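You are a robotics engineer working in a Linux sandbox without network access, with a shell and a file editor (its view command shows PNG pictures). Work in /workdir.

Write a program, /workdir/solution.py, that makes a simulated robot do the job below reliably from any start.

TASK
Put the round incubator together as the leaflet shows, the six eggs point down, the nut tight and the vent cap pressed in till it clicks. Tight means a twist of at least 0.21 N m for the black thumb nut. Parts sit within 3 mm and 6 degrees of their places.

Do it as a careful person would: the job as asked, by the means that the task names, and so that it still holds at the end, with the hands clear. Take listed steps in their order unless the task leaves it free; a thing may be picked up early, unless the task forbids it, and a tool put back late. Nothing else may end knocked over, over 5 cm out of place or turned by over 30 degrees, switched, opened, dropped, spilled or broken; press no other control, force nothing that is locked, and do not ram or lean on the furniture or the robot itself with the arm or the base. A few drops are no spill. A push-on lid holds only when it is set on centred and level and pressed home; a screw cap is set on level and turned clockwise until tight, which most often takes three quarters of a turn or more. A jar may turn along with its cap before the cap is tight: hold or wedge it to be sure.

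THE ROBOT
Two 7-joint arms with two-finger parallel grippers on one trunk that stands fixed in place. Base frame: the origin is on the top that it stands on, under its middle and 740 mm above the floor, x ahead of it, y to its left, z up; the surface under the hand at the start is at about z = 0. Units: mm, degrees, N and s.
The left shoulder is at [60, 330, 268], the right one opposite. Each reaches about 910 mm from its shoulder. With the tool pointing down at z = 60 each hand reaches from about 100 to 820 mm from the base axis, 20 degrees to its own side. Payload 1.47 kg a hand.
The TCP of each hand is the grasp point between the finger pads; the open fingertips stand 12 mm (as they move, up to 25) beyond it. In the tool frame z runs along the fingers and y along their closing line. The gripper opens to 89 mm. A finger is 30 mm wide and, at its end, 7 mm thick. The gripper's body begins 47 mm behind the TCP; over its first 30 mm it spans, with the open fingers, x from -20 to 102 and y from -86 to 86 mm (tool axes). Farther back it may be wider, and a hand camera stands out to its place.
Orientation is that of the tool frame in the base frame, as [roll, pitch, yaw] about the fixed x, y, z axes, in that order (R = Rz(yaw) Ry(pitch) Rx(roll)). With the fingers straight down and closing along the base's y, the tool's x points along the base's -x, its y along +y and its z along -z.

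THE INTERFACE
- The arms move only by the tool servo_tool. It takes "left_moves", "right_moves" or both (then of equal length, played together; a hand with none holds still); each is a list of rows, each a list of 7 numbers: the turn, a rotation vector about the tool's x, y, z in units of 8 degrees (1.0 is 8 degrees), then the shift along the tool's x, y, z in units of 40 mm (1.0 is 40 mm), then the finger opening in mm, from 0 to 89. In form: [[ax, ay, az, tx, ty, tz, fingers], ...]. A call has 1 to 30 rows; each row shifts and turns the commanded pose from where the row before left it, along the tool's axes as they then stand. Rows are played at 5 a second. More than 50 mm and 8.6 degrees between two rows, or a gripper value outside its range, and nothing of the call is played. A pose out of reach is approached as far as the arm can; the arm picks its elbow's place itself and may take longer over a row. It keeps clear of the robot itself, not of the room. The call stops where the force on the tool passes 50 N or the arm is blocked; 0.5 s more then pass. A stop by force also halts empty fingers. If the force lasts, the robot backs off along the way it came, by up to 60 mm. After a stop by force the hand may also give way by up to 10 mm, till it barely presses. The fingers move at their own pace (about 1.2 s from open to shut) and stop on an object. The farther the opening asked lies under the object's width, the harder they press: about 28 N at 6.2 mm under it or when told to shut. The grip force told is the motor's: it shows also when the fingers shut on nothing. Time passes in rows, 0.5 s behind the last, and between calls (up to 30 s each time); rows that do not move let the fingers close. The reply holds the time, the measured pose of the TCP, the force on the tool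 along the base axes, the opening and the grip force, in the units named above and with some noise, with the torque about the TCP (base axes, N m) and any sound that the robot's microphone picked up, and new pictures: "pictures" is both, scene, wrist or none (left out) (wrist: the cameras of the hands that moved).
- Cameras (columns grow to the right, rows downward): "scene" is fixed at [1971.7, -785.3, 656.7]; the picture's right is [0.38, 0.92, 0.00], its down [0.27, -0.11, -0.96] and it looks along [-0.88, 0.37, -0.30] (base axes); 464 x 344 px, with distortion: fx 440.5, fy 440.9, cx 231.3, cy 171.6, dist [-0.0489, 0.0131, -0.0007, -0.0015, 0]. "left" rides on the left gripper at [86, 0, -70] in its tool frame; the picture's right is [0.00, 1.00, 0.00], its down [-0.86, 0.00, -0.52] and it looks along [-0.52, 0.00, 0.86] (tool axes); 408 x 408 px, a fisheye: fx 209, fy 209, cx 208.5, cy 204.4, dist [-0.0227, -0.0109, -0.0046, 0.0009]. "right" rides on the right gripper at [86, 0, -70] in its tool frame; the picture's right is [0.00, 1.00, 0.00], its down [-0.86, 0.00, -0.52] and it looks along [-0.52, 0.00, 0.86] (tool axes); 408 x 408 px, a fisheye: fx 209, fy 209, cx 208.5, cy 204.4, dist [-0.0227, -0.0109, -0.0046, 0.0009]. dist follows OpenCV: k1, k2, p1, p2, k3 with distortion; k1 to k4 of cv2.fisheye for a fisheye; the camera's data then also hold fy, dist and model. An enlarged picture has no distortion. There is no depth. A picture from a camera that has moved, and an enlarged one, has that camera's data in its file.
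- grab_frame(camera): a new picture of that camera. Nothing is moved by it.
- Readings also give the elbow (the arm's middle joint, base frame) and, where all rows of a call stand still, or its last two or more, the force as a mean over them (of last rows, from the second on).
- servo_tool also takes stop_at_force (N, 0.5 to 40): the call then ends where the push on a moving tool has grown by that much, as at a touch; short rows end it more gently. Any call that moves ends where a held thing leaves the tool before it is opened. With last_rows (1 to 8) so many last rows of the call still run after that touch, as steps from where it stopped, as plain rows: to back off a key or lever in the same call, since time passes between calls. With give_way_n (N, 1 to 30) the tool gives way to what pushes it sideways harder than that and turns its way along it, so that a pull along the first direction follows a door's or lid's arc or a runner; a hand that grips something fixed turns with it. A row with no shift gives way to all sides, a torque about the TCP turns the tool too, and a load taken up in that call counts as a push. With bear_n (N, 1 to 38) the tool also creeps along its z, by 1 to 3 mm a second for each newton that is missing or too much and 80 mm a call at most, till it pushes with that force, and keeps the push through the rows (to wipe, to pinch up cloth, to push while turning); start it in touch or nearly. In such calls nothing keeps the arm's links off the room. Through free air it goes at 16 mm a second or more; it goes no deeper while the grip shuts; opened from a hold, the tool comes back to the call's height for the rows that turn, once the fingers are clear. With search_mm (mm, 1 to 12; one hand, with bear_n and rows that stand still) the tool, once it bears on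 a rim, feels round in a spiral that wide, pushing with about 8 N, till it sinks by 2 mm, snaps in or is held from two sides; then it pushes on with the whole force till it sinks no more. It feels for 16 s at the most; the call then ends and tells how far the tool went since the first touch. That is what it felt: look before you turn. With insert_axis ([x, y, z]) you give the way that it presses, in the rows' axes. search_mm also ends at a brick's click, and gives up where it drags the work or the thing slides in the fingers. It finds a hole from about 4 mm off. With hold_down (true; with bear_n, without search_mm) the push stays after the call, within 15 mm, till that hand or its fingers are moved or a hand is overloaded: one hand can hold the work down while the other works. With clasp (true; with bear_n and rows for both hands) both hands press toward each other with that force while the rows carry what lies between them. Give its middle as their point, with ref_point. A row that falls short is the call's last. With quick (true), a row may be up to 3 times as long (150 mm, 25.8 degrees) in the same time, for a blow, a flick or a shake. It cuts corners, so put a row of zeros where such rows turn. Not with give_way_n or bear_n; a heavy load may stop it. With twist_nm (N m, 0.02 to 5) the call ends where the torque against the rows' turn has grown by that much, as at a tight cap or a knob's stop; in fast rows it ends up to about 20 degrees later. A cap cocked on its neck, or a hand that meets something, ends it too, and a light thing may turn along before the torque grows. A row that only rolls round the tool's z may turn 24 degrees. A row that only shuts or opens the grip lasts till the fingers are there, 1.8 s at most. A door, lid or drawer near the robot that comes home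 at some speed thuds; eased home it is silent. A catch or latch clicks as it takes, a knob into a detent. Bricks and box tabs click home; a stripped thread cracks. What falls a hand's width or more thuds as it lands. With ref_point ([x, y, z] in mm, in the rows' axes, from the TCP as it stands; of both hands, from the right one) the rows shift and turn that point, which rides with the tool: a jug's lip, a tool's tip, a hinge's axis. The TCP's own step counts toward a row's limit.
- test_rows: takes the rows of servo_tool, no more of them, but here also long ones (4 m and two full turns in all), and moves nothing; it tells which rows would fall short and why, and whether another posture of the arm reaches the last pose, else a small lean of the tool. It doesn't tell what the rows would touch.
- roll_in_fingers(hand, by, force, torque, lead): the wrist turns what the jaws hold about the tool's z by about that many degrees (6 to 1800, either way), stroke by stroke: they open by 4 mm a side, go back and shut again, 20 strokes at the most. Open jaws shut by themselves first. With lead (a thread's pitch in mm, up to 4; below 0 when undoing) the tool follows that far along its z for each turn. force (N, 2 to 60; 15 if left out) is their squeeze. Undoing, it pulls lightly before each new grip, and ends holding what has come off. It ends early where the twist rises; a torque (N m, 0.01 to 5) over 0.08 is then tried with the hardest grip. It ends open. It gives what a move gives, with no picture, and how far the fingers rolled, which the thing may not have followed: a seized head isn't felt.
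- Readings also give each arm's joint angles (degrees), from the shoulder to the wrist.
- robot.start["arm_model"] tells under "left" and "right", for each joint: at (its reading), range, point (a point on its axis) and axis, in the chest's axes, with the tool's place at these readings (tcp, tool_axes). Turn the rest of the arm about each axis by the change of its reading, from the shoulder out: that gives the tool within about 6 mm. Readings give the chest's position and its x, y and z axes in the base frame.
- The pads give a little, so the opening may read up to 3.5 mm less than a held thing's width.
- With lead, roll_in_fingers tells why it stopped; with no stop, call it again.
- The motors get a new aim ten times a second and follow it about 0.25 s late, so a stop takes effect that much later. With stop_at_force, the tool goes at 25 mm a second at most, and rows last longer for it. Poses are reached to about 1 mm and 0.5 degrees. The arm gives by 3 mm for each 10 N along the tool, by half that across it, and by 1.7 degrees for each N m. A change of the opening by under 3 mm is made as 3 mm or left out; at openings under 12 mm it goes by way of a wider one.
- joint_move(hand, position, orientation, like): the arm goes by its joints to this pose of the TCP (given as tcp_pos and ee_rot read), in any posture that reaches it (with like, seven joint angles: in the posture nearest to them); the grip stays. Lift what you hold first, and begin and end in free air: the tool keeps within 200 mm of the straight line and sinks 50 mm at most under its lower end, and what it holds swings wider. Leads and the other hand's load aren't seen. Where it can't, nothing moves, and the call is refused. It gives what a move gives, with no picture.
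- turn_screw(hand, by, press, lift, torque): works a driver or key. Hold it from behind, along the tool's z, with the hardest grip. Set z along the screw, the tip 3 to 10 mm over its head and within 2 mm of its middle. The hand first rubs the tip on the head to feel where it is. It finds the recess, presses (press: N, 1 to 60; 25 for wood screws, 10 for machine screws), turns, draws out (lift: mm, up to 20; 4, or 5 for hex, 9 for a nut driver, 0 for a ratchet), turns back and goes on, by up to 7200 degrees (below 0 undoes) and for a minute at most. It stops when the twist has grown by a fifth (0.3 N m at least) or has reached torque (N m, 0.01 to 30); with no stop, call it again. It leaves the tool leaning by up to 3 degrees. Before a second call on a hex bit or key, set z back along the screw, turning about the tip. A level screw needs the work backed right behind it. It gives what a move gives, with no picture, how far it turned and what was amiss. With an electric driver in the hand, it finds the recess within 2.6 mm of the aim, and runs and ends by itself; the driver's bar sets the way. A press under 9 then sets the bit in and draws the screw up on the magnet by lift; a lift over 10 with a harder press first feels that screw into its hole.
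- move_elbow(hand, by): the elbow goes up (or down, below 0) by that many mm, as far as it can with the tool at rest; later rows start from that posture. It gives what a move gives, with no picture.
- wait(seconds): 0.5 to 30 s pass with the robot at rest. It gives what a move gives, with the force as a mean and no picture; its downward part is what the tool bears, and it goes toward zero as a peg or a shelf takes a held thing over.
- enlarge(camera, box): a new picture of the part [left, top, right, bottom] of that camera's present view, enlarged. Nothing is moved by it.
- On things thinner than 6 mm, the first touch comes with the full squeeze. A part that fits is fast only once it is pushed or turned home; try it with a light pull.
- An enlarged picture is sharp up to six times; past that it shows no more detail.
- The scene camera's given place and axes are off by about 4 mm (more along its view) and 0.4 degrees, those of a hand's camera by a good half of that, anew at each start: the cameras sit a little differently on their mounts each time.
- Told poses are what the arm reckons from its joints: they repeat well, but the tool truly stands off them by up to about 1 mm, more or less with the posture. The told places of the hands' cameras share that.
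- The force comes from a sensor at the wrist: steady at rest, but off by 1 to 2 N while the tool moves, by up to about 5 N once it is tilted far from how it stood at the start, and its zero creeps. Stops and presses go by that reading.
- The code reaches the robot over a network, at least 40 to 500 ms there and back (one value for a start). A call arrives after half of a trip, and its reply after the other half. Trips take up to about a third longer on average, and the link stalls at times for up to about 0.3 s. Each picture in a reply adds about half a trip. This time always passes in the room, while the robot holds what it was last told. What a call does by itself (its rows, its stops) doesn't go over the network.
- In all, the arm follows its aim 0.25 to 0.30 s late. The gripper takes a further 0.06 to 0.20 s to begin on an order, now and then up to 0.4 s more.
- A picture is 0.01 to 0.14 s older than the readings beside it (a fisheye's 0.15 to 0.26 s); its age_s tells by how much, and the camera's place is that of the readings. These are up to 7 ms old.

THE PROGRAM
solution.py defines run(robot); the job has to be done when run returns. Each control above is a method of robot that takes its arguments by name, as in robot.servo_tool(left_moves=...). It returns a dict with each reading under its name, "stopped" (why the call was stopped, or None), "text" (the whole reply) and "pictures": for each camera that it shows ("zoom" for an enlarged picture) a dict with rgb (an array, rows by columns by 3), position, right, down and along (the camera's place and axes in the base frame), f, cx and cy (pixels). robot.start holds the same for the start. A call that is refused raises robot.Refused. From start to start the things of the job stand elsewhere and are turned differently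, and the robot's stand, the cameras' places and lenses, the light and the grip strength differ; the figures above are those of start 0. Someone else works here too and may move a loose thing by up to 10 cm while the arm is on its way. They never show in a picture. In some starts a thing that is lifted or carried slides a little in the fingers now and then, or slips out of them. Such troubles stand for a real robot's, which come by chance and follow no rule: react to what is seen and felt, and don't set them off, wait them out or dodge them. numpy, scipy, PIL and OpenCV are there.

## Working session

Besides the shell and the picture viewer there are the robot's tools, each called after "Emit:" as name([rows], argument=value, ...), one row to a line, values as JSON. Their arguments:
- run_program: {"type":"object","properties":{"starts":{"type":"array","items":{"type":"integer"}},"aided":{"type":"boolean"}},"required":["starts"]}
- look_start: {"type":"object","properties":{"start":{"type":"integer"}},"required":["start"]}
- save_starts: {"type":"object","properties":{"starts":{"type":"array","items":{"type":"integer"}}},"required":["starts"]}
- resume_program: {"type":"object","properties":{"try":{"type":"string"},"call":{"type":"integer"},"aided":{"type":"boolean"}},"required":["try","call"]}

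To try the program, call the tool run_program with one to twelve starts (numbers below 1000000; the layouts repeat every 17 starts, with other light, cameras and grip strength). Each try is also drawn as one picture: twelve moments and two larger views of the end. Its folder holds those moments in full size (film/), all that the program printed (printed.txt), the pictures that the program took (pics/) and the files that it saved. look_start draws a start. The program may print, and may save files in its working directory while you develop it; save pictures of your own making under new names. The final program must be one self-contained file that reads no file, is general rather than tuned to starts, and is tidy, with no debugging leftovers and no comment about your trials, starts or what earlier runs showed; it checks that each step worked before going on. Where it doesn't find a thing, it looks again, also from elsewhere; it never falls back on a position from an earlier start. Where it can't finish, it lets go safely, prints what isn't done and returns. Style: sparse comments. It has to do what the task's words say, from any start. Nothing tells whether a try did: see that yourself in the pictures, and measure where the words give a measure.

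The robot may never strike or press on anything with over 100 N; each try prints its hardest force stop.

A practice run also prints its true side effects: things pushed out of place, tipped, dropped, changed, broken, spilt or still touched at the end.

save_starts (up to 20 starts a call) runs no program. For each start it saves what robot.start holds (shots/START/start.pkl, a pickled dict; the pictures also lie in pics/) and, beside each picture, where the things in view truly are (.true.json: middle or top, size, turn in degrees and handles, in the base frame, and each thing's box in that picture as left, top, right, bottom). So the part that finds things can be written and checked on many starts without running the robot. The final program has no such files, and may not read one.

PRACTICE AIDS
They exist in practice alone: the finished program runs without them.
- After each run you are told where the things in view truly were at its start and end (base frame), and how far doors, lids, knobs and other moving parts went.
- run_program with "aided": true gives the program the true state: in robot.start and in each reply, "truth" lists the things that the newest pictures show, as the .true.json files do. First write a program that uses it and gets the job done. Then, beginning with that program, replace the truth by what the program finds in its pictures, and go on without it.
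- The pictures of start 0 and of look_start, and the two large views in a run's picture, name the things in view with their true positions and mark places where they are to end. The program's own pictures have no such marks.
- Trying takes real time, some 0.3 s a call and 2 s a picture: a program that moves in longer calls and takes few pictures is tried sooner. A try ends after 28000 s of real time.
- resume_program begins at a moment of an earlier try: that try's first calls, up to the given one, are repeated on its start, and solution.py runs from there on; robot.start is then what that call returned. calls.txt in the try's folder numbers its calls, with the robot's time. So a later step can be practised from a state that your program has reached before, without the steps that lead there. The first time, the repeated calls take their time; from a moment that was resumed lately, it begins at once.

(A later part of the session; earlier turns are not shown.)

```bash
cd /workdir && cat src/40_pictures.py src/45_fitting.py
```

```text
# ---------------------------------------------------------------- pictures

WOOD = np.array([0.30, -0.31])      # the table's log(red / green) and log(blue / green) in neutral light


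@dataclass
class Eye:
    """What has been learnt about one camera."""
    mount: np.ndarray = field(default_factory=lambda: np.zeros(6))
    casts: list = field(default_factory=list)


def ramp(value, none, full):
    return np.clip((value - none) / (full - none), 0, 1)


class Lens:
    """Where a camera stands and how it projects."""

    def __init__(self, data, eye, tool):
        self.data, self.eye, self.tool = data, eye, tool
        self.told = pose(np.array([data["right"], data["down"], data["along"]]).T, data["position"])

    def frame(self, mount=None):
        mount = self.eye.mount if mount is None else mount
        return nudged(self.told, (np.reshape(mount, (2, 3)) @ self.tool[:3, :3].T).ravel())

    def project(self, points, mount=None):
        data = self.data
        x, y, z = np.moveaxis(apply(inverse(self.frame(mount)), points), -1, 0)
        off_axis = np.maximum(np.hypot(x, y), 1e-6)
        angle = np.arctan2(off_axis, z)
        if data.get("model") == "fisheye":
            angle = np.minimum(angle, 1.4)
            radius = angle * np.polyval([*data["dist"][::-1], 1], angle ** 2)
        else:
            radius = np.tan(np.minimum(angle, 1.2))
            if data.get("dist") is not None:
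                radius = radius * np.polyval([*data["dist"][1::-1], 1], np.minimum(radius, 1) ** 2)
        scale = radius / off_axis
        return np.stack([data["cx"] + data["f"] * x * scale, data["cy"] + data.get("fy", data["f"]) * y * scale], -1)

    def scale(self, points):
        """Pixels to the millimetre."""
        return self.data["f"] / norm(points - self.told[:3, 3])


class Picture(Lens):
    def __init__(self, data, eye, tool):
        super().__init__(data, eye, tool)
        rgb = data["rgb"].astype(np.float32)
        self.wide = data.get("dist") is not None
        self.image = cv2.GaussianBlur(rgb, (0, 0), 0.8)
        red, green, blue = cv2.split(np.log(cv2.GaussianBlur(rgb, (0, 0), 1.0 if self.wide else 1.8) + 4))
        self.chroma, self.light = np.dstack([red - green, blue - green]), green
        self.clear = np.ones(green.shape, np.uint8)
        if data.get("model") == "fisheye":
            rows, columns = np.indices(green.shape)
            self.clear[np.hypot(columns - data["cx"], rows - data["cy"]) > 218] = 0
        self.shares, self.slopes = {}, {}

    def hide(self, points, margin=0):
        """Marks the picture of a convex body as not to be used."""
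        ahead = points[apply(inverse(self.told), points)[:, 2] > 5]
        if len(ahead) > 2:
            hull = cv2.convexHull(np.round(self.project(ahead)).astype(np.int32))
            cv2.fillConvexPoly(self.clear, hull, 0)
            cv2.polylines(self.clear, [hull], True, 0, 1 + 2 * int(margin * self.scale(ahead).mean()))

    def hide_balls(self, balls):
        for ball in balls[norm(balls[:, :3] - self.told[:3, 3]) > balls[:, 3] + 5]:
            self.hide(ball[:3] + ball[3] * SPHERE)

    def hide_gripper(self, tool, opening):
        tip, half = fingertip(opening), opening / 2
        for side in (-1, 1):
            for x, y, z in ((15, 7.5, (0, 22, 45)), (8, 13.5, (11, 25, 45))):
                self.hide(apply(tool, list(product((-x, x), (side * half, side * (half + y)), tip - np.array(z)))), 1.2)
        self.hide_balls(placed(gripper_balls(opening), tool)[gripper_balls(opening)[:, 3] > 6])
        self.hide(apply(tool, list(product((0, 22), np.linspace(-42, 42, 7), (-47, -58, -70)))), 1)

    def hide_solids(self, solids):
        for x, y, _, radius, bottom, top, _ in solids:
            self.hide(np.vstack([polar(radius, np.arange(0, 360, 30), z) + (x, y, 0) for z in (bottom, top)]))

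    def without(self, stand):
        """The same picture with the leaflet's stand hidden."""
        other = copy(self)
        other.clear = self.clear.copy()
        across = np.linspace(-STAND_HALF_WIDTH, STAND_HALF_WIDTH, 7)
        for end, sides in product(STAND[1:], zip(across, across[1:])) if stand else ():
            other.hide(apply(stand.pose, [(x, *yz) for x in sides for yz in np.linspace(STAND[0], end, 5)]), 3)
        return other

    def sample(self, image, pixels):
        rows = pixels.astype(np.float32).reshape((-1,) + pixels.shape[-2:])
        values = cv2.remap(image.astype(np.float32, copy=False), rows, None, cv2.INTER_LINEAR)
        return values.reshape(pixels.shape[:-1] + image.shape[2:])

    def edge_strength(self, pixels, normals, colour=None):
        """How sharply the picture, or its share of a colour, changes along the normals; 0 where it is hidden."""
        if colour not in self.slopes:
            image = self.image if colour is None else 100 * cv2.GaussianBlur(self.share(colour), (0, 0), 1.2)[..., None]
            down, right = np.gradient(image, axis=(0, 1))
            self.slopes[colour] = np.dstack([(right * right).sum(2), 2 * (right * down).sum(2), (down * down).sum(2)])
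        slopes = self.sample(self.slopes[colour] * self.clear[..., None], pixels)
        x, y = normals[..., 0], normals[..., 1]
        return np.sqrt(np.abs(slopes[..., 0] * x * x + slopes[..., 1] * x * y + slopes[..., 2] * y * y))

    def learn_cast(self):
        """Notes how the table's colour comes out in this camera."""
        pixels = self.project(plane((100, -300), (800, 300), 10, 0))
        chroma = self.sample(self.chroma, pixels)[self.sample(self.clear, pixels) > 0]
        wood = chroma[norm(chroma - WOOD) < 0.2]
        if len(wood) > 400:
            self.eye.casts.append(np.median(wood, 0) - WOOD)

    def share(self, colour):
        """How well each pixel fits a colour, from 0 to 1."""
        if colour not in self.shares:
            u, v = np.moveaxis(self.chroma - (np.median(self.eye.casts, 0) if self.eye.casts else 0), -1, 0)
            wood = ramp(u, 0.11, 0.17) * ramp(v, -0.08, -0.15) * ramp(v, -0.6, -0.5) * ramp(u + v, 0.24, 0.16)
            lit = self.light[(wood > 0.5) & (self.clear > 0)]
            light = self.light - (np.median(lit) if len(lit) > 500 else 4.5)
            neutral = ramp(np.abs(u), 0.18, 0.1) * ramp(np.abs(v + 0.04), 0.26, 0.18)
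            self.shares = {name: share.astype(np.float32) for name, share in {
                "wood": wood,
                "table": wood * ramp(u, 0.19, 0.24),
                "ground": np.maximum(wood, ramp(u, -0.04, -0.1) * ramp(v, -0.25, -0.35) * ramp(v - u, 0, -0.1)),
                "blue": ramp(v - 0.3 * u, 0.1, 0.22) * ramp(u, 0, -0.1) * ramp(v, 0.04, 0.12),
                "teal": ramp(u, -0.16, -0.32) * ramp(v, 0.12, 0.04) * ramp(v - u, 0, 0.12),
                "orange": ramp(v, -0.46, -0.62) * ramp(u, 0.2, 0.3),
                "red": ramp(u + v, 0.16, 0.32) * ramp(u, 0.2, 0.3),
                "egg": ramp(u, -0.04, -0.11) * ramp(u, -0.36, -0.28) * ramp(np.abs(v + 0.02), 0.2, 0.13)
                * ramp(light, -0.35, -0.1),
                "black": ramp(u - v, 0.4, 0.2) * ramp(np.abs(u), 0.25, 0.15) * ramp(v, 0.25, 0.15)
                * ramp(light, 0.25, 0),
                "pale": neutral * ramp(light, -0.5, -0.2),
            }.items()}
        return self.shares[colour]


SPHERE = np.vstack([polar(np.cos(e), np.arange(0, 360, 45), np.sin(e)) for e in np.linspace(-1.2, 1.2, 5)])


def plane(low, high, step, z):
    x, y = np.meshgrid(np.arange(low[0], high[0], step), np.arange(low[1], high[1], step), indexing="ij")
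    return np.dstack([x, y, np.full(x.shape, z)]).astype(float)


def disc(radius):
    size = np.arange(-np.ceil(radius), np.ceil(radius) + 1)
    return ramp(np.hypot(*np.meshgrid(size, size)), radius + 0.5, radius - 0.5).astype(np.float32)


def band(inner, outer):
    kernel = disc(outer)
    if inner > 0:
        kernel -= np.pad(disc(inner), (len(kernel) - len(disc(inner))) // 2)
    return kernel / kernel.sum()



# ---------------------------------------------------------------- fitting shapes to edges

def silhouette(thing, lens, count=64):
    """Points around a thing as the lens sees it, with their tangents, in the thing's frame."""
    camera = apply(inverse(thing.pose), lens.told[:3, 3])
    body = np.vstack([polar(r, np.arange(0, 360, 5), z) for r, z in thing.kind.outline])
    along, *across = np.linalg.svd([thing.kind.middle - camera])[2]
    flat = (body - camera) @ np.transpose(across) / ((body - camera) @ along)[:, None]
    corners = cv2.convexHull((1000 * flat).astype(np.float32), returnPoints=False).ravel()
    corners = np.r_[corners, corners[0]]
    way = np.r_[0, np.cumsum(norm(np.diff(flat[corners], axis=0)))]
    points, ahead, behind = (
        np.transpose([np.interp((np.arange(count) + lead) / count * way[-1] % way[-1], way, axis)
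                      for axis in body[corners].T]) for lead in (0, 0.3, -0.3))
    rays = (points - camera) / norm(points - camera)[:, None]
    return np.c_[points, ahead - behind - rays * ((ahead - behind) * rays).sum(1, keepdims=True)]


def marks_of(thing, lens):
    """The edges that a thing should show: rows of a point and its tangent."""
    if thing.name == "stand":
        return stand_points(15)[1]
    marks = [silhouette(thing, lens, 64 if thing.kind.radius < 50 else 120)] if thing.kind.outline else []
    for radius, z, x, y in thing.kind.rims:
        if thing.hidden_below < z < apply(inverse(thing.pose), lens.told[:3, 3])[2]:
            angles = np.linspace(0, 360, 16 + round(radius), endpoint=False)
            marks.append(np.c_[polar(radius, angles, z) + (x, y, 0), polar(1, angles + 90)])
    return np.vstack(marks)


def drawn(marks, poses, lens):
    """Where marks fall in a picture, and their normals there."""
    pixels = lens.project(apply(poses, marks[:, :3]))
    tangents = lens.project(apply(poses, marks[:, :3] + 0.01 * marks[:, 3:])) - pixels
    return pixels, tangents[..., ::-1] * (1, -1) / np.maximum(norm(tangents), 1e-9)[..., None]


def best_pose(thing, pictures, poses, colour=None):
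    """Gives a thing the one of many similar poses that lies best on the pictures' edges."""
    poses, score = np.array(poses), 0
    for picture in pictures:
        strength = picture.edge_strength(*drawn(marks_of(thing, picture), poses, picture), colour)
        score = score + (strength / (strength + 10)).mean(1)
    thing.pose = poses[np.argmax(score)]
    return score.max() / len(pictures)


def nearest_edges(picture, pixels, normals, reach, colour):
    """How far along each normal the edge lies, and whether there is one."""
    offsets = np.arange(-np.ceil(reach) - 1, np.ceil(reach) + 1.1, 0.5)
    along = pixels[:, None] + normals[:, None] * offsets[:, None]
    profile = cv2.GaussianBlur(picture.edge_strength(along, normals[:, None], colour), (5, 1), 1.2)
    before, here, after = profile[:, :-2], profile[:, 1:-1], profile[:, 2:]
    peaks = here * (here >= before) * (here > after) * np.exp(-(offsets[1:-1] / reach) ** 2)
    best = np.arange(len(pixels)), np.argmax(peaks, 1)
    fine = 0.25 * (before - after)[best] / np.minimum((before - 2 * here + after)[best], -1e-6)
    clear = picture.sample(picture.clear, along).min(1) > 0.5
    return offsets[1:-1][best[1]] + fine, clear & (peaks[best] > 0) & (here[best] > 3), clear


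def freedoms(x=0.0, y=0.0, z=0.0, roll=0.0, pitch=0.0, yaw=0.0, axes=np.eye(4), pivot=(0, 0, 0)):
    """The ways in which a pose may change, each as large as is usual; the pivot is given from its origin."""
    sizes = np.diag([x, y, z, roll, pitch, yaw])
    changes = sizes[sizes.any(1)] @ np.kron(np.eye(2), axes[:3, :3].T)
    changes[:, :3] += np.cross(pivot, np.radians(changes[:, 3:]))
    return changes


def fit(thing, pictures, freedom, reaches=(2.5, 1.5, 1.0, 0.7), colour=None, calibrate=False):
    """Moves a thing, and with calibrate the camera on its mount, onto the edges; gives the share that it meets."""
    mounting = freedoms(2.5, 2.5, 2.5, 0.3, 0.3, 0.3)
    start, count = thing.pose, len(freedom)
    values = np.zeros(count + 6 * calibrate)
    if calibrate:
        values[count:] = pictures[0].eye.mount / np.diag(mounting)

    def misses(values):
        moved = nudged(start, values[:count] @ freedom)
        mount = values[count:] @ mounting if calibrate else None
        return np.concatenate([((picture.project(apply(moved, points), mount) - edges) * normals).sum(1)
                               for picture, points, edges, normals in matches])

    for reach in reaches:
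        matches, widths, expected = [], [], 0
        for picture in pictures:
            marks = marks_of(thing, picture)
            pixels, normals = drawn(marks, thing.pose, picture)
            width = max(1.5, reach * picture.scale(thing.pose[:3, 3]))
            offsets, found, clear = nearest_edges(picture, pixels, normals, width, colour)
            if found.any():
                matches.append((picture, marks[found, :3], (pixels + normals * offsets[:, None])[found], normals[found]))
                widths += [width] * found.sum()
            expected += clear.sum()
        if len(widths) < 12:
            return 0.0
        widths, miss = np.array(widths), misses(values)
        slopes = np.transpose([(misses(values + 0.01 * unit) - miss) / 0.01 for unit in np.eye(len(values))])
        change = np.zeros(len(values))
        for _ in range(8):
            weights = 0.3 / (0.15 + (0.3 * widths) ** 2 * (0.3 + ((miss + slopes @ change) / (0.3 * widths)) ** 2))
            change = -np.linalg.solve(slopes.T * weights @ slopes + np.eye(len(values)), slopes.T * weights @ miss + values)
        values = values + change
        thing.pose = nudged(start, values[:count] @ freedom)
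        if calibrate:
            pictures[0].eye.mount = values[count:] @ mounting
    return float(np.exp(-(misses(values) / (0.6 * widths)) ** 2).sum() / max(expected, 30))
```

```bash
cd /workdir && cat src/50_finding.py src/60_rig.py
```

```text
# ---------------------------------------------------------------- finding things

class Table:
    """Where the table top reaches, and where it has been seen bare."""
    STEP = 5

    def __init__(self, pictures):
        self.grid = plane((-300, -1000), (1400, 1000), self.STEP, 0)
        views = sum(p.sample(p.share("table") * p.clear, p.project(self.grid)) > 0.6 for p in pictures)
        bare = cv2.morphologyEx(np.uint8(views >= 2), cv2.MORPH_OPEN, np.ones((7, 7)))
        _, patches, sizes, _ = cv2.connectedComponentsWithStats(bare)
        if len(sizes) < 2:
            raise Trouble("the table is not in sight")
        top = np.zeros_like(bare)
        cv2.fillConvexPoly(top, cv2.convexHull(cv2.findNonZero(np.uint8(patches == 1 + np.argmax(sizes[1:, 4])))), 1)
        self.bare = views >= 1
        self.inside = self.STEP * cv2.distanceTransform(top, cv2.DIST_L2, 5)

    def depth(self, points):
        """How far inside the edge the points lie."""
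        cells = np.round((points[..., :2] - self.grid[0, 0, :2]) / self.STEP).astype(int)
        cells = np.clip(cells, 0, np.array(self.inside.shape) - 1)
        return self.inside[cells[..., 0], cells[..., 1]]


def stand_points(spacing):
    """Points on the stand's board and foot, and rows of a point and its tangent along their edges."""
    across = np.linspace(-STAND_HALF_WIDTH, STAND_HALF_WIDTH, round(420 / spacing) + 1)
    faces, edges = [], []
    for end in STAND[1:]:
        side = np.linspace(STAND[0], end, round(norm(end - STAND[0]) / spacing) + 1)
        along = np.r_[0, end - STAND[0]] / norm(end - STAND[0])
        faces += [(x, *yz) for x in across for yz in side]
        edges += [(x, *yz, *along) for x in across[[0, -1]] for yz in side[1:-1]]
        edges += [(x, *yz, 1, 0, 0) for x in across[1:-1] for yz in side[[0, -1]]]
    return np.array(faces), np.array(edges)


def find_stand(pictures, table):
    """The leaflet's stand: it is pale, has long straight edges, and no ground shows through it."""
    step, rim, brush = 3 * table.STEP, 20, np.ones((5, 5))
    cells = np.array([table.grid[::3, ::3] + (0, 0, z) for z in range(0, 330, step)])
    through = pale = border = 0
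    for picture in pictures:
        ground, sheet = (cv2.morphologyEx(np.uint8(picture.share(colour) * picture.clear > 0.5), cv2.MORPH_OPEN, brush)
                         for colour in ("ground", "pale"))
        off_edge = cv2.distanceTransform(1 - (cv2.dilate(ground, brush) & cv2.dilate(sheet, brush)), cv2.DIST_L2, 3)
        pixels, scale = picture.project(cells), picture.scale(cells)
        through = through + (picture.sample(cv2.distanceTransform(ground, cv2.DIST_L2, 3), pixels) > 12 * scale)
        pale = pale + picture.sample(sheet, pixels)
        border = border + (picture.sample(99 - off_edge, pixels) > 99 - 8 * scale)
    solid = np.float32(np.minimum(pale, 3) / 6 - np.minimum(through, 2))
    border = np.float32(np.minimum(border, 5) / 5 * (through == 0))
    places = cells[0, rim:-rim, rim:-rim]
    beyond = table.depth(places) < 20

    def gathered(volume, points):
        steps = np.clip(np.round(points / step).astype(int), (-rim, -rim, 0), (rim, rim, len(volume) - 1))
        return sum(volume[z, rim + x:, rim + y:][:len(places), :places.shape[1]] for x, y, z in steps) / len(steps)

    faces, edges = stand_points(50)
    guesses = []
    for roll, heading in product((0, 10, -10, 60, 75, 90, 120, -99), range(0, 360, 6)):
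        turned = turn(z=heading) @ turn(x=roll)
        turned[2, 3] = -apply(turned, faces)[:, 2].min()
        score = gathered(solid, apply(turned, faces)) + gathered(border, apply(turned, edges[:, :3])) - 9 * beyond
        place = places[np.unravel_index(np.argmax(score), score.shape)]
        guesses.append((score.max() - abs(roll) / 1000, Thing("stand", shift(*place) @ turned)))

    def refined(guess):
        score, stand = guess
        fit(stand, pictures, freedoms(15, 15, 3, 3, 2, 4), (20, 14, 10, 7), "ground")
        met = fit(stand, pictures, freedoms(5, 5, 2, 2, 2, 2), (6, 5), "ground")
        return met + 0.3 * score - tilt_of(stand.pose) / 2000

    score, stand = max(sorted(guesses, key=lambda guess: -guess[0])[:6], key=refined)
    return stand if score > 0.45 else None


def find_holder(pictures, table, others):
    """The egg holder: a pale plate with six wells."""
    pale = sum(p.sample(p.share("pale") * p.clear, p.project(table.grid + (0, 0, 10))) for p in pictures)
    covered = np.float32(np.minimum(pale, 3) / 3 * (table.inside > 0) - table.bare)
    for other in others:
        covered[norm(table.grid - other.pose[:3, 3]) < other.kind.radius] = 0
    best = (0.3, None)
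    for heading in range(0, 180, 5):
        local = apply(turn(z=-heading), plane((-120, -120), (121, 121), table.STEP, 0))
        plate = np.float32((np.abs(local[..., :2]) < (98, 64)).all(-1))
        score = cv2.filter2D(covered, -1, plate / plate.sum())
        if score.max() > best[0]:
            place = table.grid[np.unravel_index(np.argmax(score), score.shape)]
            best = score.max(), Thing("holder", shift(*place) @ turn(z=heading))
    if best[1]:
        best_pose(best[1], pictures, around(best[1].pose, 12, 3, (-6, -3, 0, 3, 6)))
        fit(best[1], pictures, freedoms(4, 4, yaw=3), (3, 2))
    return best[1]


def around(start, reach, step, turns=(0,), axes=np.eye(4)):
    """Poses shifted about in the plane of the first two axes, and turned about the third."""
    span = np.arange(-reach, reach + 0.01, step)
    shifts = np.array(list(product(span, span))) @ axes[:3, :2].T
    poses = np.repeat([nudged(start, np.r_[0, 0, 0, angle * axes[:3, 2]]) for angle in turns], len(shifts), 0)
    poses[:, :3, 3] += np.tile(shifts, (len(turns), 1))
    return poses


def spots(name, pictures, table, others, centre=(490, 0, 0), reach=760, count=4):
    """The likeliest places where a kind of thing stands beside the others, as (score, position), best first."""
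    kind = KINDS[name]
    step = 2.0 if reach < 200 and kind.radius < 50 else 4.0
    height = {"carousel": 14, "dome": 90}.get(name, kind.middle[2])
    grid = plane(np.subtract(centre, reach), np.add(centre, reach), step, centre[2] + height)
    core = band(17 * (name == "dome") / step, (1 if kind.radius > 23 else 0.8) * kind.radius / step)
    halo = band((kind.radius + 6) / step, (kind.radius + 16) / step)
    hits, bare = [], []
    for picture in pictures:
        pixels = picture.project(grid)
        clear = picture.sample(picture.clear, pixels)
        colour, wood = (picture.sample(picture.share(colour), pixels) * clear for colour in (kind.colour, "wood"))
        beside = clear - wood if name == "nut" else colour
        hits.append(cv2.filter2D(colour, -1, core) / np.maximum(cv2.filter2D(clear, -1, core), 0.7)
                    - cv2.filter2D(beside, -1, halo) / np.maximum(cv2.filter2D(clear, -1, halo), 0.3) / 2)
        bare.append(cv2.filter2D(wood, -1, core))
    best = min(3, (len(pictures) + 1) // 2)
    score = np.sort(hits, 0)[-best:].mean(0) - np.sort(bare, 0)[-best:].mean(0) - 9 * (table.depth(grid) == 0)
    for other in others:
        if other.name != "holder" or name != "egg":
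            for x, y, _, radius, *_ in solids_of(other):
                score[np.hypot(grid[..., 0] - x, grid[..., 1] - y) < radius + kind.radius - 12] = -9
    found = []
    for _ in range(count):
        cell = np.unravel_index(np.argmax(score), score.shape)
        found.append((float(score[cell]), np.r_[grid[cell][:2], centre[2]]))
        score[norm(grid - grid[cell]) < 1.6 * kind.radius] = -9
    return found


def best_views(thing, pictures, count=5):
    def worth(picture):
        pixels = picture.project(thing.middle + thing.kind.radius * SPHERE)
        return picture.sample(picture.clear, pixels).mean() ** 2 * picture.scale(thing.middle)
    return sorted(pictures, key=worth)[-count:]


def match(thing, pictures, reach=9, turned=False):
    """Fits a thing that is about where it is thought to be; gives the share of its edges that are met."""
    pictures, kind = best_views(thing, pictures), thing.kind
    step = np.clip(2 / pictures[-1].scale(thing.middle), 0.8, 3)
    if turned and kind.turns:
        best_pose(thing, pictures, around(thing.pose, reach, 3, np.arange(0, 360 / kind.turns, 3)))
    freedom = freedoms(4, 4, yaw=3 * bool(kind.turns))
    best_pose(thing, pictures, around(thing.pose, reach, 3), kind.colour)
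    fit(thing, pictures, freedom, (5, 3), kind.colour)
    best_pose(thing, pictures, around(thing.pose, 3 * step, step))
    met = fit(thing, pictures, freedom)
    if turned and thing.name == "base":
        def panel(base):
            points = apply(base, [(110, y, 40) for y in (-20, 0, 20)])
            return sum(p.sample(p.share("teal"), p.project(points)).sum() for p in pictures)
        thing.pose = max((thing.pose @ turn(z=angle) for angle in (0, 120, 240)), key=panel)
    return met


def resting_poses(thing, level):
    """The ways in which a small thing may rest with its middle where it is: upright first, then on its side."""
    kind, (x, y, _) = thing.kind, thing.middle
    side = turn(y=84 if thing.name == "egg" else 90) @ shift(*-kind.middle)
    return [shift(x, y, level)] + [shift(x, y, level + kind.radius) @ turn(z=a) @ side for a in range(0, 360, 45)]


def examine(thing, pictures, level, in_cup=False):
    """Finds out how a loose thing rests at a level, and where exactly; gives the share of its edges that are met."""
    if thing.kind.radius > 23:
        return match(thing, pictures)
    pictures, trials = best_views(thing, pictures), []
    for start in resting_poses(thing, level)[:1 if in_cup else None]:
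        trial = Thing(thing.name, start)
        met = match(trial, pictures)
        if in_cup:
            tilting = freedoms(2, 2, 0.5, 7, 7, pivot=thing.kind.middle)
            met = fit(trial, pictures, tilting, (3, 2.5, 2, 1.5, 1, 0.7, 0.7))
        elif trials:
            turning = freedoms(2, 2, yaw=20, pivot=trial.middle - trial.pose[:3, 3])
            met = fit(trial, pictures, turning, (4, 3, 2, 1.5, 1, 0.7)) - 0.06
        trials.append((met, trial.pose))
        if met > 0.8 and len(trials) == 1 and not pictures[-1].wide:
            break
    met, best = max(trials, key=lambda trial: trial[0])
    thing.pose = best @ turn(z=bearing((inverse(best) @ thing.pose)[:, 0]))
    return met


# ---------------------------------------------------------------- the controls

class Rig:
    """The robot's controls in terms of poses and pictures."""

    def __init__(self, robot):
        self.robot, self.readings = robot, robot.start
        self.arms = {hand: Arm(robot.start["arm_model"][hand], robot.start) for hand in HANDS}
        self.eyes = {camera: Eye() for camera in (*HANDS, "scene")}
        self.lenses = {hand: Lens(robot.start["pictures"][hand], self.eyes[hand], self.tool(hand)) for hand in HANDS}
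        self.opening = dict.fromkeys(HANDS, 89.0)

    def call(self, control, **arguments):
        try:
            reply = getattr(self.robot, control)(**arguments)
        except self.robot.Refused as refusal:
            raise Trouble(f"{control} was refused: {refusal}") from refusal
        self.readings = {**self.readings, **reply}
        return reply

    def read(self, hand, name):
        return np.array(self.readings[f"{hand}_{name}"], float)

    def tool(self, hand):
        rotation = Rotation.from_euler("xyz", self.read(hand, "ee_rot"), degrees=True)
        return pose(rotation.as_matrix(), self.read(hand, "tcp_pos"))

    def joints(self, hand):
        return self.read(hand, "joint angles")

    def width(self, hand):
        return float(self.read(hand, "gripper_width"))

    def rows(self, hand, path):
        steps = [inverse(a) @ b for a, b in zip([self.tool(hand), *path], path)]
        return [[*(rotation_vector(step) / 8).tolist(), *(step[:3, 3] / 40).tolist(), float(self.opening[hand])]
                for step in steps]

    def move(self, hand, *waypoints, stride=45.0, twirl=8.0, **options):
        """Goes straight from waypoint to waypoint; gives the last reply."""
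        rows = self.rows(hand, spaced([self.tool(hand), *waypoints], stride, twirl))
        rows.append([0.0] * 6 + rows[-1][6:])
        for first in range(0, len(rows), 30):
            reply = self.call("servo_tool", **{f"{hand}_moves": rows[first:first + 30]}, **options)
            if reply["stopped"]:
                break
        return reply

    def go(self, hand, *waypoints, within=3.0, **options):
        """Moves through free air, and makes sure that the tool has arrived."""
        end = waypoints[-1]
        for _ in range(3):
            stopped = self.move(hand, *waypoints, **options)["stopped"]
            miss = norm(self.tool(hand)[:3, 3] - end[:3, 3]) + norm(rotation_vector(inverse(end) @ self.tool(hand)))
            if stopped or miss > 25:
                raise Trouble(f"the {hand} hand did not get through: {stopped or 'out of reach'}")
            if miss < within:
                return
            waypoints = [end]
        if miss > within + 3:
            raise Trouble(f"the {hand} hand falls short")

    def can_follow(self, hand, path):
        path = path[::-1][::len(path) // 30 + 1][::-1]
        return f"{hand} hand would fall short" not in self.call("test_rows", **{f"{hand}_moves": self.rows(hand, path)})

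    def swing(self, hand, target, like):
        """Goes by the joints, high over the table."""
        orientation = Rotation.from_matrix(target[:3, :3]).as_euler("xyz", degrees=True)
        reply = self.call("joint_move", hand=hand, position=target[:3, 3].tolist(), orientation=orientation.tolist(),
                          like=like.tolist())
        if reply["stopped"]:
            raise Trouble(f"the {hand} arm was stopped: {reply['stopped']}")

    def grip(self, hand, opening):
        self.opening[hand] = opening
        self.call("servo_tool", **{f"{hand}_moves": [[0.0] * 6 + [float(opening)]]})
        return self.width(hand)

    def body(self, hand):
        """Balls that fill an arm and its gripper."""
        return np.vstack([self.arms[hand].link_balls(self.joints(hand)),
                          placed(gripper_balls(self.width(hand)), self.tool(hand))])

    def frame(self, hand):
        """A hand camera's whole view, without the robot."""
        picture = Picture(self.call("grab_frame", camera=hand)["pictures"][hand], self.eyes[hand], self.tool(hand))
        picture.hide_solids(MAST)
        for side, arm in self.arms.items():
            picture.hide_gripper(self.tool(side), self.width(side))
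            picture.hide_balls(arm.link_balls(self.joints(side))[5 * (side == hand):])
            picture.hide_solids(arm.column)
        picture.learn_cast()
        return picture

    def zoom(self, hand, centre, radius):
        """An enlarged view of a ball of space, without the fingers."""
        lens = self.lenses[hand]
        centre = apply(lens.tool @ inverse(self.tool(hand)), centre)
        size = np.array(lens.data["rgb"].shape[1::-1])
        half = np.clip(lens.data["f"] * np.arctan(radius * lens.scale(centre) / lens.data["f"]), 34, 125)
        middle = np.clip(lens.project(centre), half, size - half)
        box = np.r_[middle - half, middle + half].round().astype(int).tolist()
        data = self.call("enlarge", camera=hand, box=box)["pictures"]["zoom"]
        picture = Picture(data, self.eyes[hand], self.tool(hand))
        picture.hide_gripper(self.tool(hand), self.width(hand))
        return picture
```

```bash
cd /workdir && cat src/70_planning.py src/80_bench.py
```

```text
# ---------------------------------------------------------------- planning

HIGH = 400          # at this height the hands are clear of everything on the table
BACK_OFF = 75       # from here a hand looks at what it is about to grip


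@dataclass
class Plan:
    """How one hand takes a thing to a goal."""
    thing: Thing
    hand: str
    grasp: np.ndarray       # the tool in the thing's frame
    entry: np.ndarray       # where the hand comes down from
    joints: np.ndarray      # the arm's posture there
    goal: np.ndarray        # the thing's pose at the end
    path: list
    final: bool


def grips(thing):
    """Tool poses that grip a thing with a level closing line."""
    kind, leans = thing.kind, (0, 12, 24, 36, 45, 53, 60, -12, -24, -36)
    headings = bearing(thing.pose[:, 0]) + (np.arange(30, 360, 60) if kind.turns else np.arange(0, 360, 15))
    if tilt_of(thing.pose) > 6:
        headings, leans = bearing(thing.pose[:, 2]) + np.array([0, 180]), range(-42, 61, 6)
    tools = []
    for heading, lean in product(headings, leans):
        sine, cosine = np.sin(np.radians(lean)), np.cos(np.radians(lean))
        pad = np.array([-8 * sine, 0, fingertip(kind.width) - 6 - 4 * abs(sine)])
        height = np.interp(abs(lean), (0, 55), kind.tips) + (6 + 4 * abs(sine)) * cosine + (15 - 8 * abs(sine)) * abs(sine)
        if tilt_of(thing.pose) > 45 and thing.name != "egg":
            height = kind.middle[2] + 3
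        tools.append(shift(*apply(thing.pose, (0, 0, height))) @ pointing_down(heading, lean) @ shift(*-pad))
    return np.array(tools)


def lean_of(tools):
    return np.degrees(np.arccos(np.clip(-tools[..., 2, 2], -1, 1)))


def strain(arm, tools):
    """How awkward tool poses are for an arm."""
    wrists = apply(tools, [(0, 0, -247)])[:, 0] - arm.shoulder
    stretch = norm(wrists)
    roll = np.abs(wrapped(bearing(wrists.T) - bearing(-tools[:, :3, 1].T) + 90))
    awkward = (np.maximum(stretch - 640, 0) / 3 + np.maximum(260 - stretch, 0) / 3 + stretch / 100 + roll / 40
               + np.maximum(roll - 130, 0) / 3)
    return np.where((stretch > 728) | (stretch < 150) | (roll > 162), np.inf, awkward)


def crowding(obstacles, opening, tools, way_out):
    """How tight it is around open fingers at the tool poses and on their way out."""
    balls = gripper_balls(opening)
    tight = np.where(obstacles.tool_room(balls, tools) < 0.5, np.inf, 0.0)
    if np.isfinite(tight).any():
        free = np.isfinite(tight)
        room = np.min([obstacles.tool_room(balls, way_out(tools[free], d)) for d in (9, 25, 50, BACK_OFF)], 0)
        tight[free] = np.where(room < 1.5, np.inf, 90 / np.clip(room, 1, 9) - 10)
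    return tight


def upward(tools, distance):
    return shift(z=distance) @ tools


def backward(tools, distance):
    return tools @ shift(z=-distance)


def passable(arm, obstacles, joints, path):
    """The arm's posture at the end of a path along which its links stay clear, or None."""
    postures = arm.follow(joints, path)
    return postures[-1] if postures and obstacles.arm_room(arm, postures) > 6 else None


def way_up(arm, obstacles, joints, start, opening):
    """A straight way from start to a pose high over the table: that pose and the posture there, or None."""
    inward = np.r_[arm.shoulder[:2] - start[:2, 3], 0] / norm(arm.shoulder[:2] - start[:2, 3])
    aside, balls = np.cross(inward, (0, 0, 1)), gripper_balls(opening)
    least = min(8, obstacles.tool_room(balls, start) - 1)
    for pull, swerve in sorted(product((0, 70, 140, 220, -80), (0, -90, 90, -180, 180)), key=norm):
        top = shift(*(pull * inward + swerve * aside + (0, 0, HIGH - start[2, 3]))) @ start
        path = spaced([start, top], 30)
        if strain(arm, top[None])[0] < 35 and obstacles.tool_room(balls, path).min() > least:
            posture = passable(arm, obstacles, joints, path)
            if posture is not None:
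                return top, posture
    return None


def way_across(arm, obstacles, joints, start, end, hand_balls, load_balls):
    """A low way to carry something from start to a pose over end: the path and the posture at its end, or None."""
    balls = np.vstack([hand_balls, load_balls])
    rolls = [wrapped(heading_of(tool) - bearing(tool[:3, 3] - arm.shoulder)) for tool in (start, end)]
    leans = [pose((turn(z=-heading_of(tool)) @ tool)[:3, :3]) for tool in (start, end)]
    span = end[:3, 3] - start[:3, 3]
    count = int(max(norm(span[:2]) / 22, abs(rolls[1] - rolls[0]) / 7, 6))
    for bulge in (0, 70, -70, 150, -150, 240, -240):
        level = []
        for share in np.linspace(0, 1, count + 1):
            place = start[:3, 3] + share * span + np.sin(np.pi * share) * polar(bulge, bearing(span) + 90)
            heading = bearing(place - arm.shoulder) + rolls[0] + share * (rolls[1] - rolls[0])
            level.append(shift(*place[:2]) @ turn(z=heading) @ between(*leans, share))
        level, heights = np.array(level), np.full(count + 1, np.inf)
        lowest = min(start[2, 3], end[2, 3]) + 16
        for height in np.arange(lowest, lowest + 190, 12):
            blocked = np.isinf(heights)
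            if blocked.any():
                heights[blocked] = np.where(obstacles.tool_room(balls, upward(level[blocked], height)) > 13, height, np.inf)
        if np.isinf(heights).any():
            continue
        heights[[0, -1]] = np.maximum(heights[[0, -1]], (start[2, 3] + 16, end[2, 3] + 16))
        heights = np.minimum(np.maximum.accumulate(heights), np.maximum.accumulate(heights[::-1])[::-1])
        heights = (heights - 14 * np.maximum(np.abs(np.arange(count + 1)[:, None] - np.arange(count + 1)) - 1, 0)).max(1)
        path = [upward(tool, height) for tool, height in zip(level, heights)]
        if (obstacles.tool_room(balls, spaced(path, 15)).min() > 8
                and obstacles.tool_room(hand_balls, spaced([start, path[0]], 15) + spaced([end, path[-1]], 15)).min() > 1):
            posture = passable(arm, obstacles, joints, spaced([start, *path], 40, 15))
            if posture is not None:
                return path, posture
    return None


def way_in(arm, obstacles, tool, opening):
    """How the arm gets down to a grip: its posture there, the pose that it comes from and its posture at that."""
    for swivel in (0, -25, 25, -50, 50):
        joints = arm.posture(tool, swivel)
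        hover = backward(tool, BACK_OFF)
        posture = None if joints is None else passable(arm, obstacles, joints, [tool, *spaced([tool, hover], 40)])
        entry = None if posture is None else way_up(arm, obstacles, posture, hover, opening)
        if entry:
            return joints, *entry
    return None


def plan_move(bench, thing, goals, extras, most_lean, final):
    """The handiest way to take a thing to one of the goals, each of which has an extra cost; or None."""
    kind, tools, choices = thing.kind, grips(thing), []
    upright = lean_of(inverse(thing.pose) @ tools)
    for hand, arm in bench.rig.arms.items():
        costs = strain(arm, tools) + lean_of(tools) / 3 + (tools[:, 2, 0] < -0.1) * lean_of(tools) / 6
        costs += min(strain(arm, goals @ pointing_down(0)[None] @ shift(z=-30)))
        costs[upright > most_lean] = np.inf
        for bad_hand, bad in thing.refused:
            costs[(bad_hand == hand) & (norm((tools - bad)[:, :3, :3].reshape(-1, 9)) < 0.4)] += 40
        usable = np.flatnonzero(np.isfinite(costs))
        if len(usable):
            costs[usable] += crowding(bench.obstacles(hand), kind.opening, tools[usable], backward) + final * upright[usable] / 3
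        choices += [(costs[i], hand, i) for i in usable if np.isfinite(costs[i])]

    for _, hand, index in sorted(choices)[:70]:
        arm, obstacles, tool = bench.rig.arms[hand], bench.obstacles(hand, thing), tools[index]
        grasp = inverse(thing.pose) @ tool
        ends = goals @ grasp
        costs = extras + strain(arm, ends) + np.abs(wrapped(bearing(ends[:, :3, 1].T) - bearing(tool[:, 1]))) / 60
        order = [i for i in np.argsort(costs)[:160] if np.isfinite(costs[i])]
        if not order:
            continue
        costs = costs[order] + crowding(obstacles, kind.width + 9, ends[order], upward)
        order = [order[i] for i in np.argsort(costs)[:4] if np.isfinite(costs[i])]
        approach = way_in(arm, obstacles, tool, kind.opening) if order else None
        for i in order if approach else ():
            way = way_across(arm, obstacles, approach[0], tool, ends[i], gripper_balls(kind.width), carried_balls(thing, grasp))
            if way and passable(arm, obstacles, way[1], spaced([way[0][-1], ends[i]], 40)) is not None:
                return Plan(thing, hand, grasp, *approach[1:], goals[i], way[0], final)
    return None


# ---------------------------------------------------------------- what is known of the table

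def outlook(arm, inward, radius, lean):
    """A pose high over the table, at a bearing towards the other arm and a distance from the shoulder."""
    heading = -inward * np.sign(arm.shoulder[1])
    return shift(*(polar(radius, heading, HIGH) + arm.shoulder * (1, 1, 0))) @ pointing_down(heading, lean)


PARKED = (-10, 310, 0)


class Bench:
    """The things on the table, and the plans for moving them."""

    def __init__(self, rig):
        self.rig = rig
        self.things, self.stand, self.table = [], None, None

    def named(self, name):
        return [thing for thing in self.things if thing.name == name]

    @property
    def base(self):
        return self.named("base")[0]

    def obstacles(self, hand, without=None):
        """What a hand has to avoid while the other one is parked."""
        other = self.rig.arms[HANDS[hand == "left"]]
        parked = outlook(other, *PARKED)
        body = np.vstack([other.link_balls(other.posture(parked)), placed(gripper_balls(89), parked)[-5:]])
        fixed = np.vstack([MAST, other.column, balls_as_solids(body)])
        things = [thing for thing in self.things if thing is not without]
        return Obstacles(things, self.stand and self.stand.pose, fixed, self.rig.arms[hand].column)

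    def free_seats(self, thing):
        taken = [other.seat for other in self.named(thing.name) if other.seat is not None]
        return [seat for seat in SEATS[thing.name] if all(gap(seat, other) > 20 for other in taken)]

    def free_places(self, thing):
        """Places on the bare table from where a hand can take the thing to the base, each with a cost."""
        radius = max(solid[3] for solid in thing.kind.solids)
        places = self.table.grid[::4, ::4][self.table.inside[::4, ::4] > max(radius + 35, 90)]
        handy = np.zeros(len(places), bool)
        for arm in self.rig.arms.values():
            if norm((self.base.pose[:3, 3] - arm.shoulder)[:2]) < 600:
                handy |= np.abs(norm((places - arm.shoulder)[:, :2]) - 450) < 190
        places = places[handy & (places[:, 0] > 180)]
        obstacles = self.obstacles("left", thing)
        room = obstacles.room(np.c_[places + (0, 0, 20), np.full(len(places), radius)], table=False)
        costs = (norm(places - thing.pose[:3, 3]) + norm(places - self.base.pose[:3, 3]) / 2) / 25 + 700 / np.clip(room, 1, 70)
        chosen = []
        for i in np.argsort(costs):
            if room[i] > 14 and len(chosen) < 14 and all(norm(places[i] - place) > 50 for _, place in chosen):
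                chosen.append((costs[i], places[i]))
        return chosen

    def plan(self, things):
        """A plan that mounts one of the things, or else one that sets it down where it is easier to take."""
        stages = ("mount", 25), ("stand up", 61), ("mount", 61), ("lay down", 180)
        for (stage, lean), thing in product(stages, things):
            if stage == "mount":
                step = 360 // (thing.kind.turns or 24)
                goals = [(0, self.base.pose @ seat @ turn(z=angle))
                         for seat in self.free_seats(thing) for angle in range(0, 360, step)]
            else:
                stance = np.eye(4) if stage == "stand up" else shift(*-thing.pose[:2, 3]) @ thing.pose
                goals = [(cost, shift(*place) @ turn(z=angle) @ stance)
                         for cost, place in self.free_places(thing) for angle in range(0, 360, 15)]
            if goals and (stage != "lay down" or tilt_of(thing.pose) > 45):
                extras, poses = map(np.array, zip(*goals))
                plan = plan_move(self, thing, poses, extras, lean, stage == "mount")
                if plan:
                    return plan
        raise Trouble(f"no way to take the {things[0].name} was found")

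    def level_of(self, thing):
        """The height on which a thing stands, and whether it stands in one of the holder's wells."""
        wells = [apply(holder.pose, (*well, 0)) for holder in self.named("holder") for well in WELLS]
        in_well = thing.name == "egg" and any(norm(well[:2] - thing.middle[:2]) < 16 for well in wells)
        return 4.0 * in_well, in_well

    def take_stock(self, pictures):
        """Finds the stand and all that is not mounted yet in views of the whole table."""
        self.table = Table(pictures)
        self.stand = find_stand(pictures, self.table)
        views = [picture.without(self.stand) for picture in pictures]
        self.things = [thing for thing in self.things if thing.seat is not None]
        for name, count in COUNTS.items():
            missing, found = count - len(self.named(name)), []
            for score, place in spots(name, views, self.table, self.things, count=missing + 2) if missing else ():
                if score > 0.35:
                    thing = Thing(name, shift(*place))
                    found.append((score + match(thing, views, turned=True), thing))
            self.things += [thing for score, thing in sorted(found, key=lambda pair: -pair[0])[:missing] if score > 0.8]
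            if name == "dome":
                self.things += filter(None, [find_holder(views, self.table, self.things)])

    def refine(self, pictures):
        """Measures everything in the same views again, now that the cameras are known better."""
        if self.stand:
            fit(self.stand, pictures, freedoms(5, 5, 2, 2, 2, 2), (6, 5, 4), "ground")
        views = [picture.without(self.stand) for picture in pictures]
        for thing in self.things:
            if thing.name == "egg":
                examine(thing, views, *self.level_of(thing))
            elif thing.name not in ("base", "holder"):
                match(thing, views)

    def follow(self, reference):
        """Moves the base and all that is mounted on it along with one of these parts."""
        if reference is not self.base:
            self.base.pose = reference.pose @ inverse(reference.seat)
        for thing in self.things:
            if thing.seat is not None:
                thing.pose = self.base.pose @ thing.seat
```

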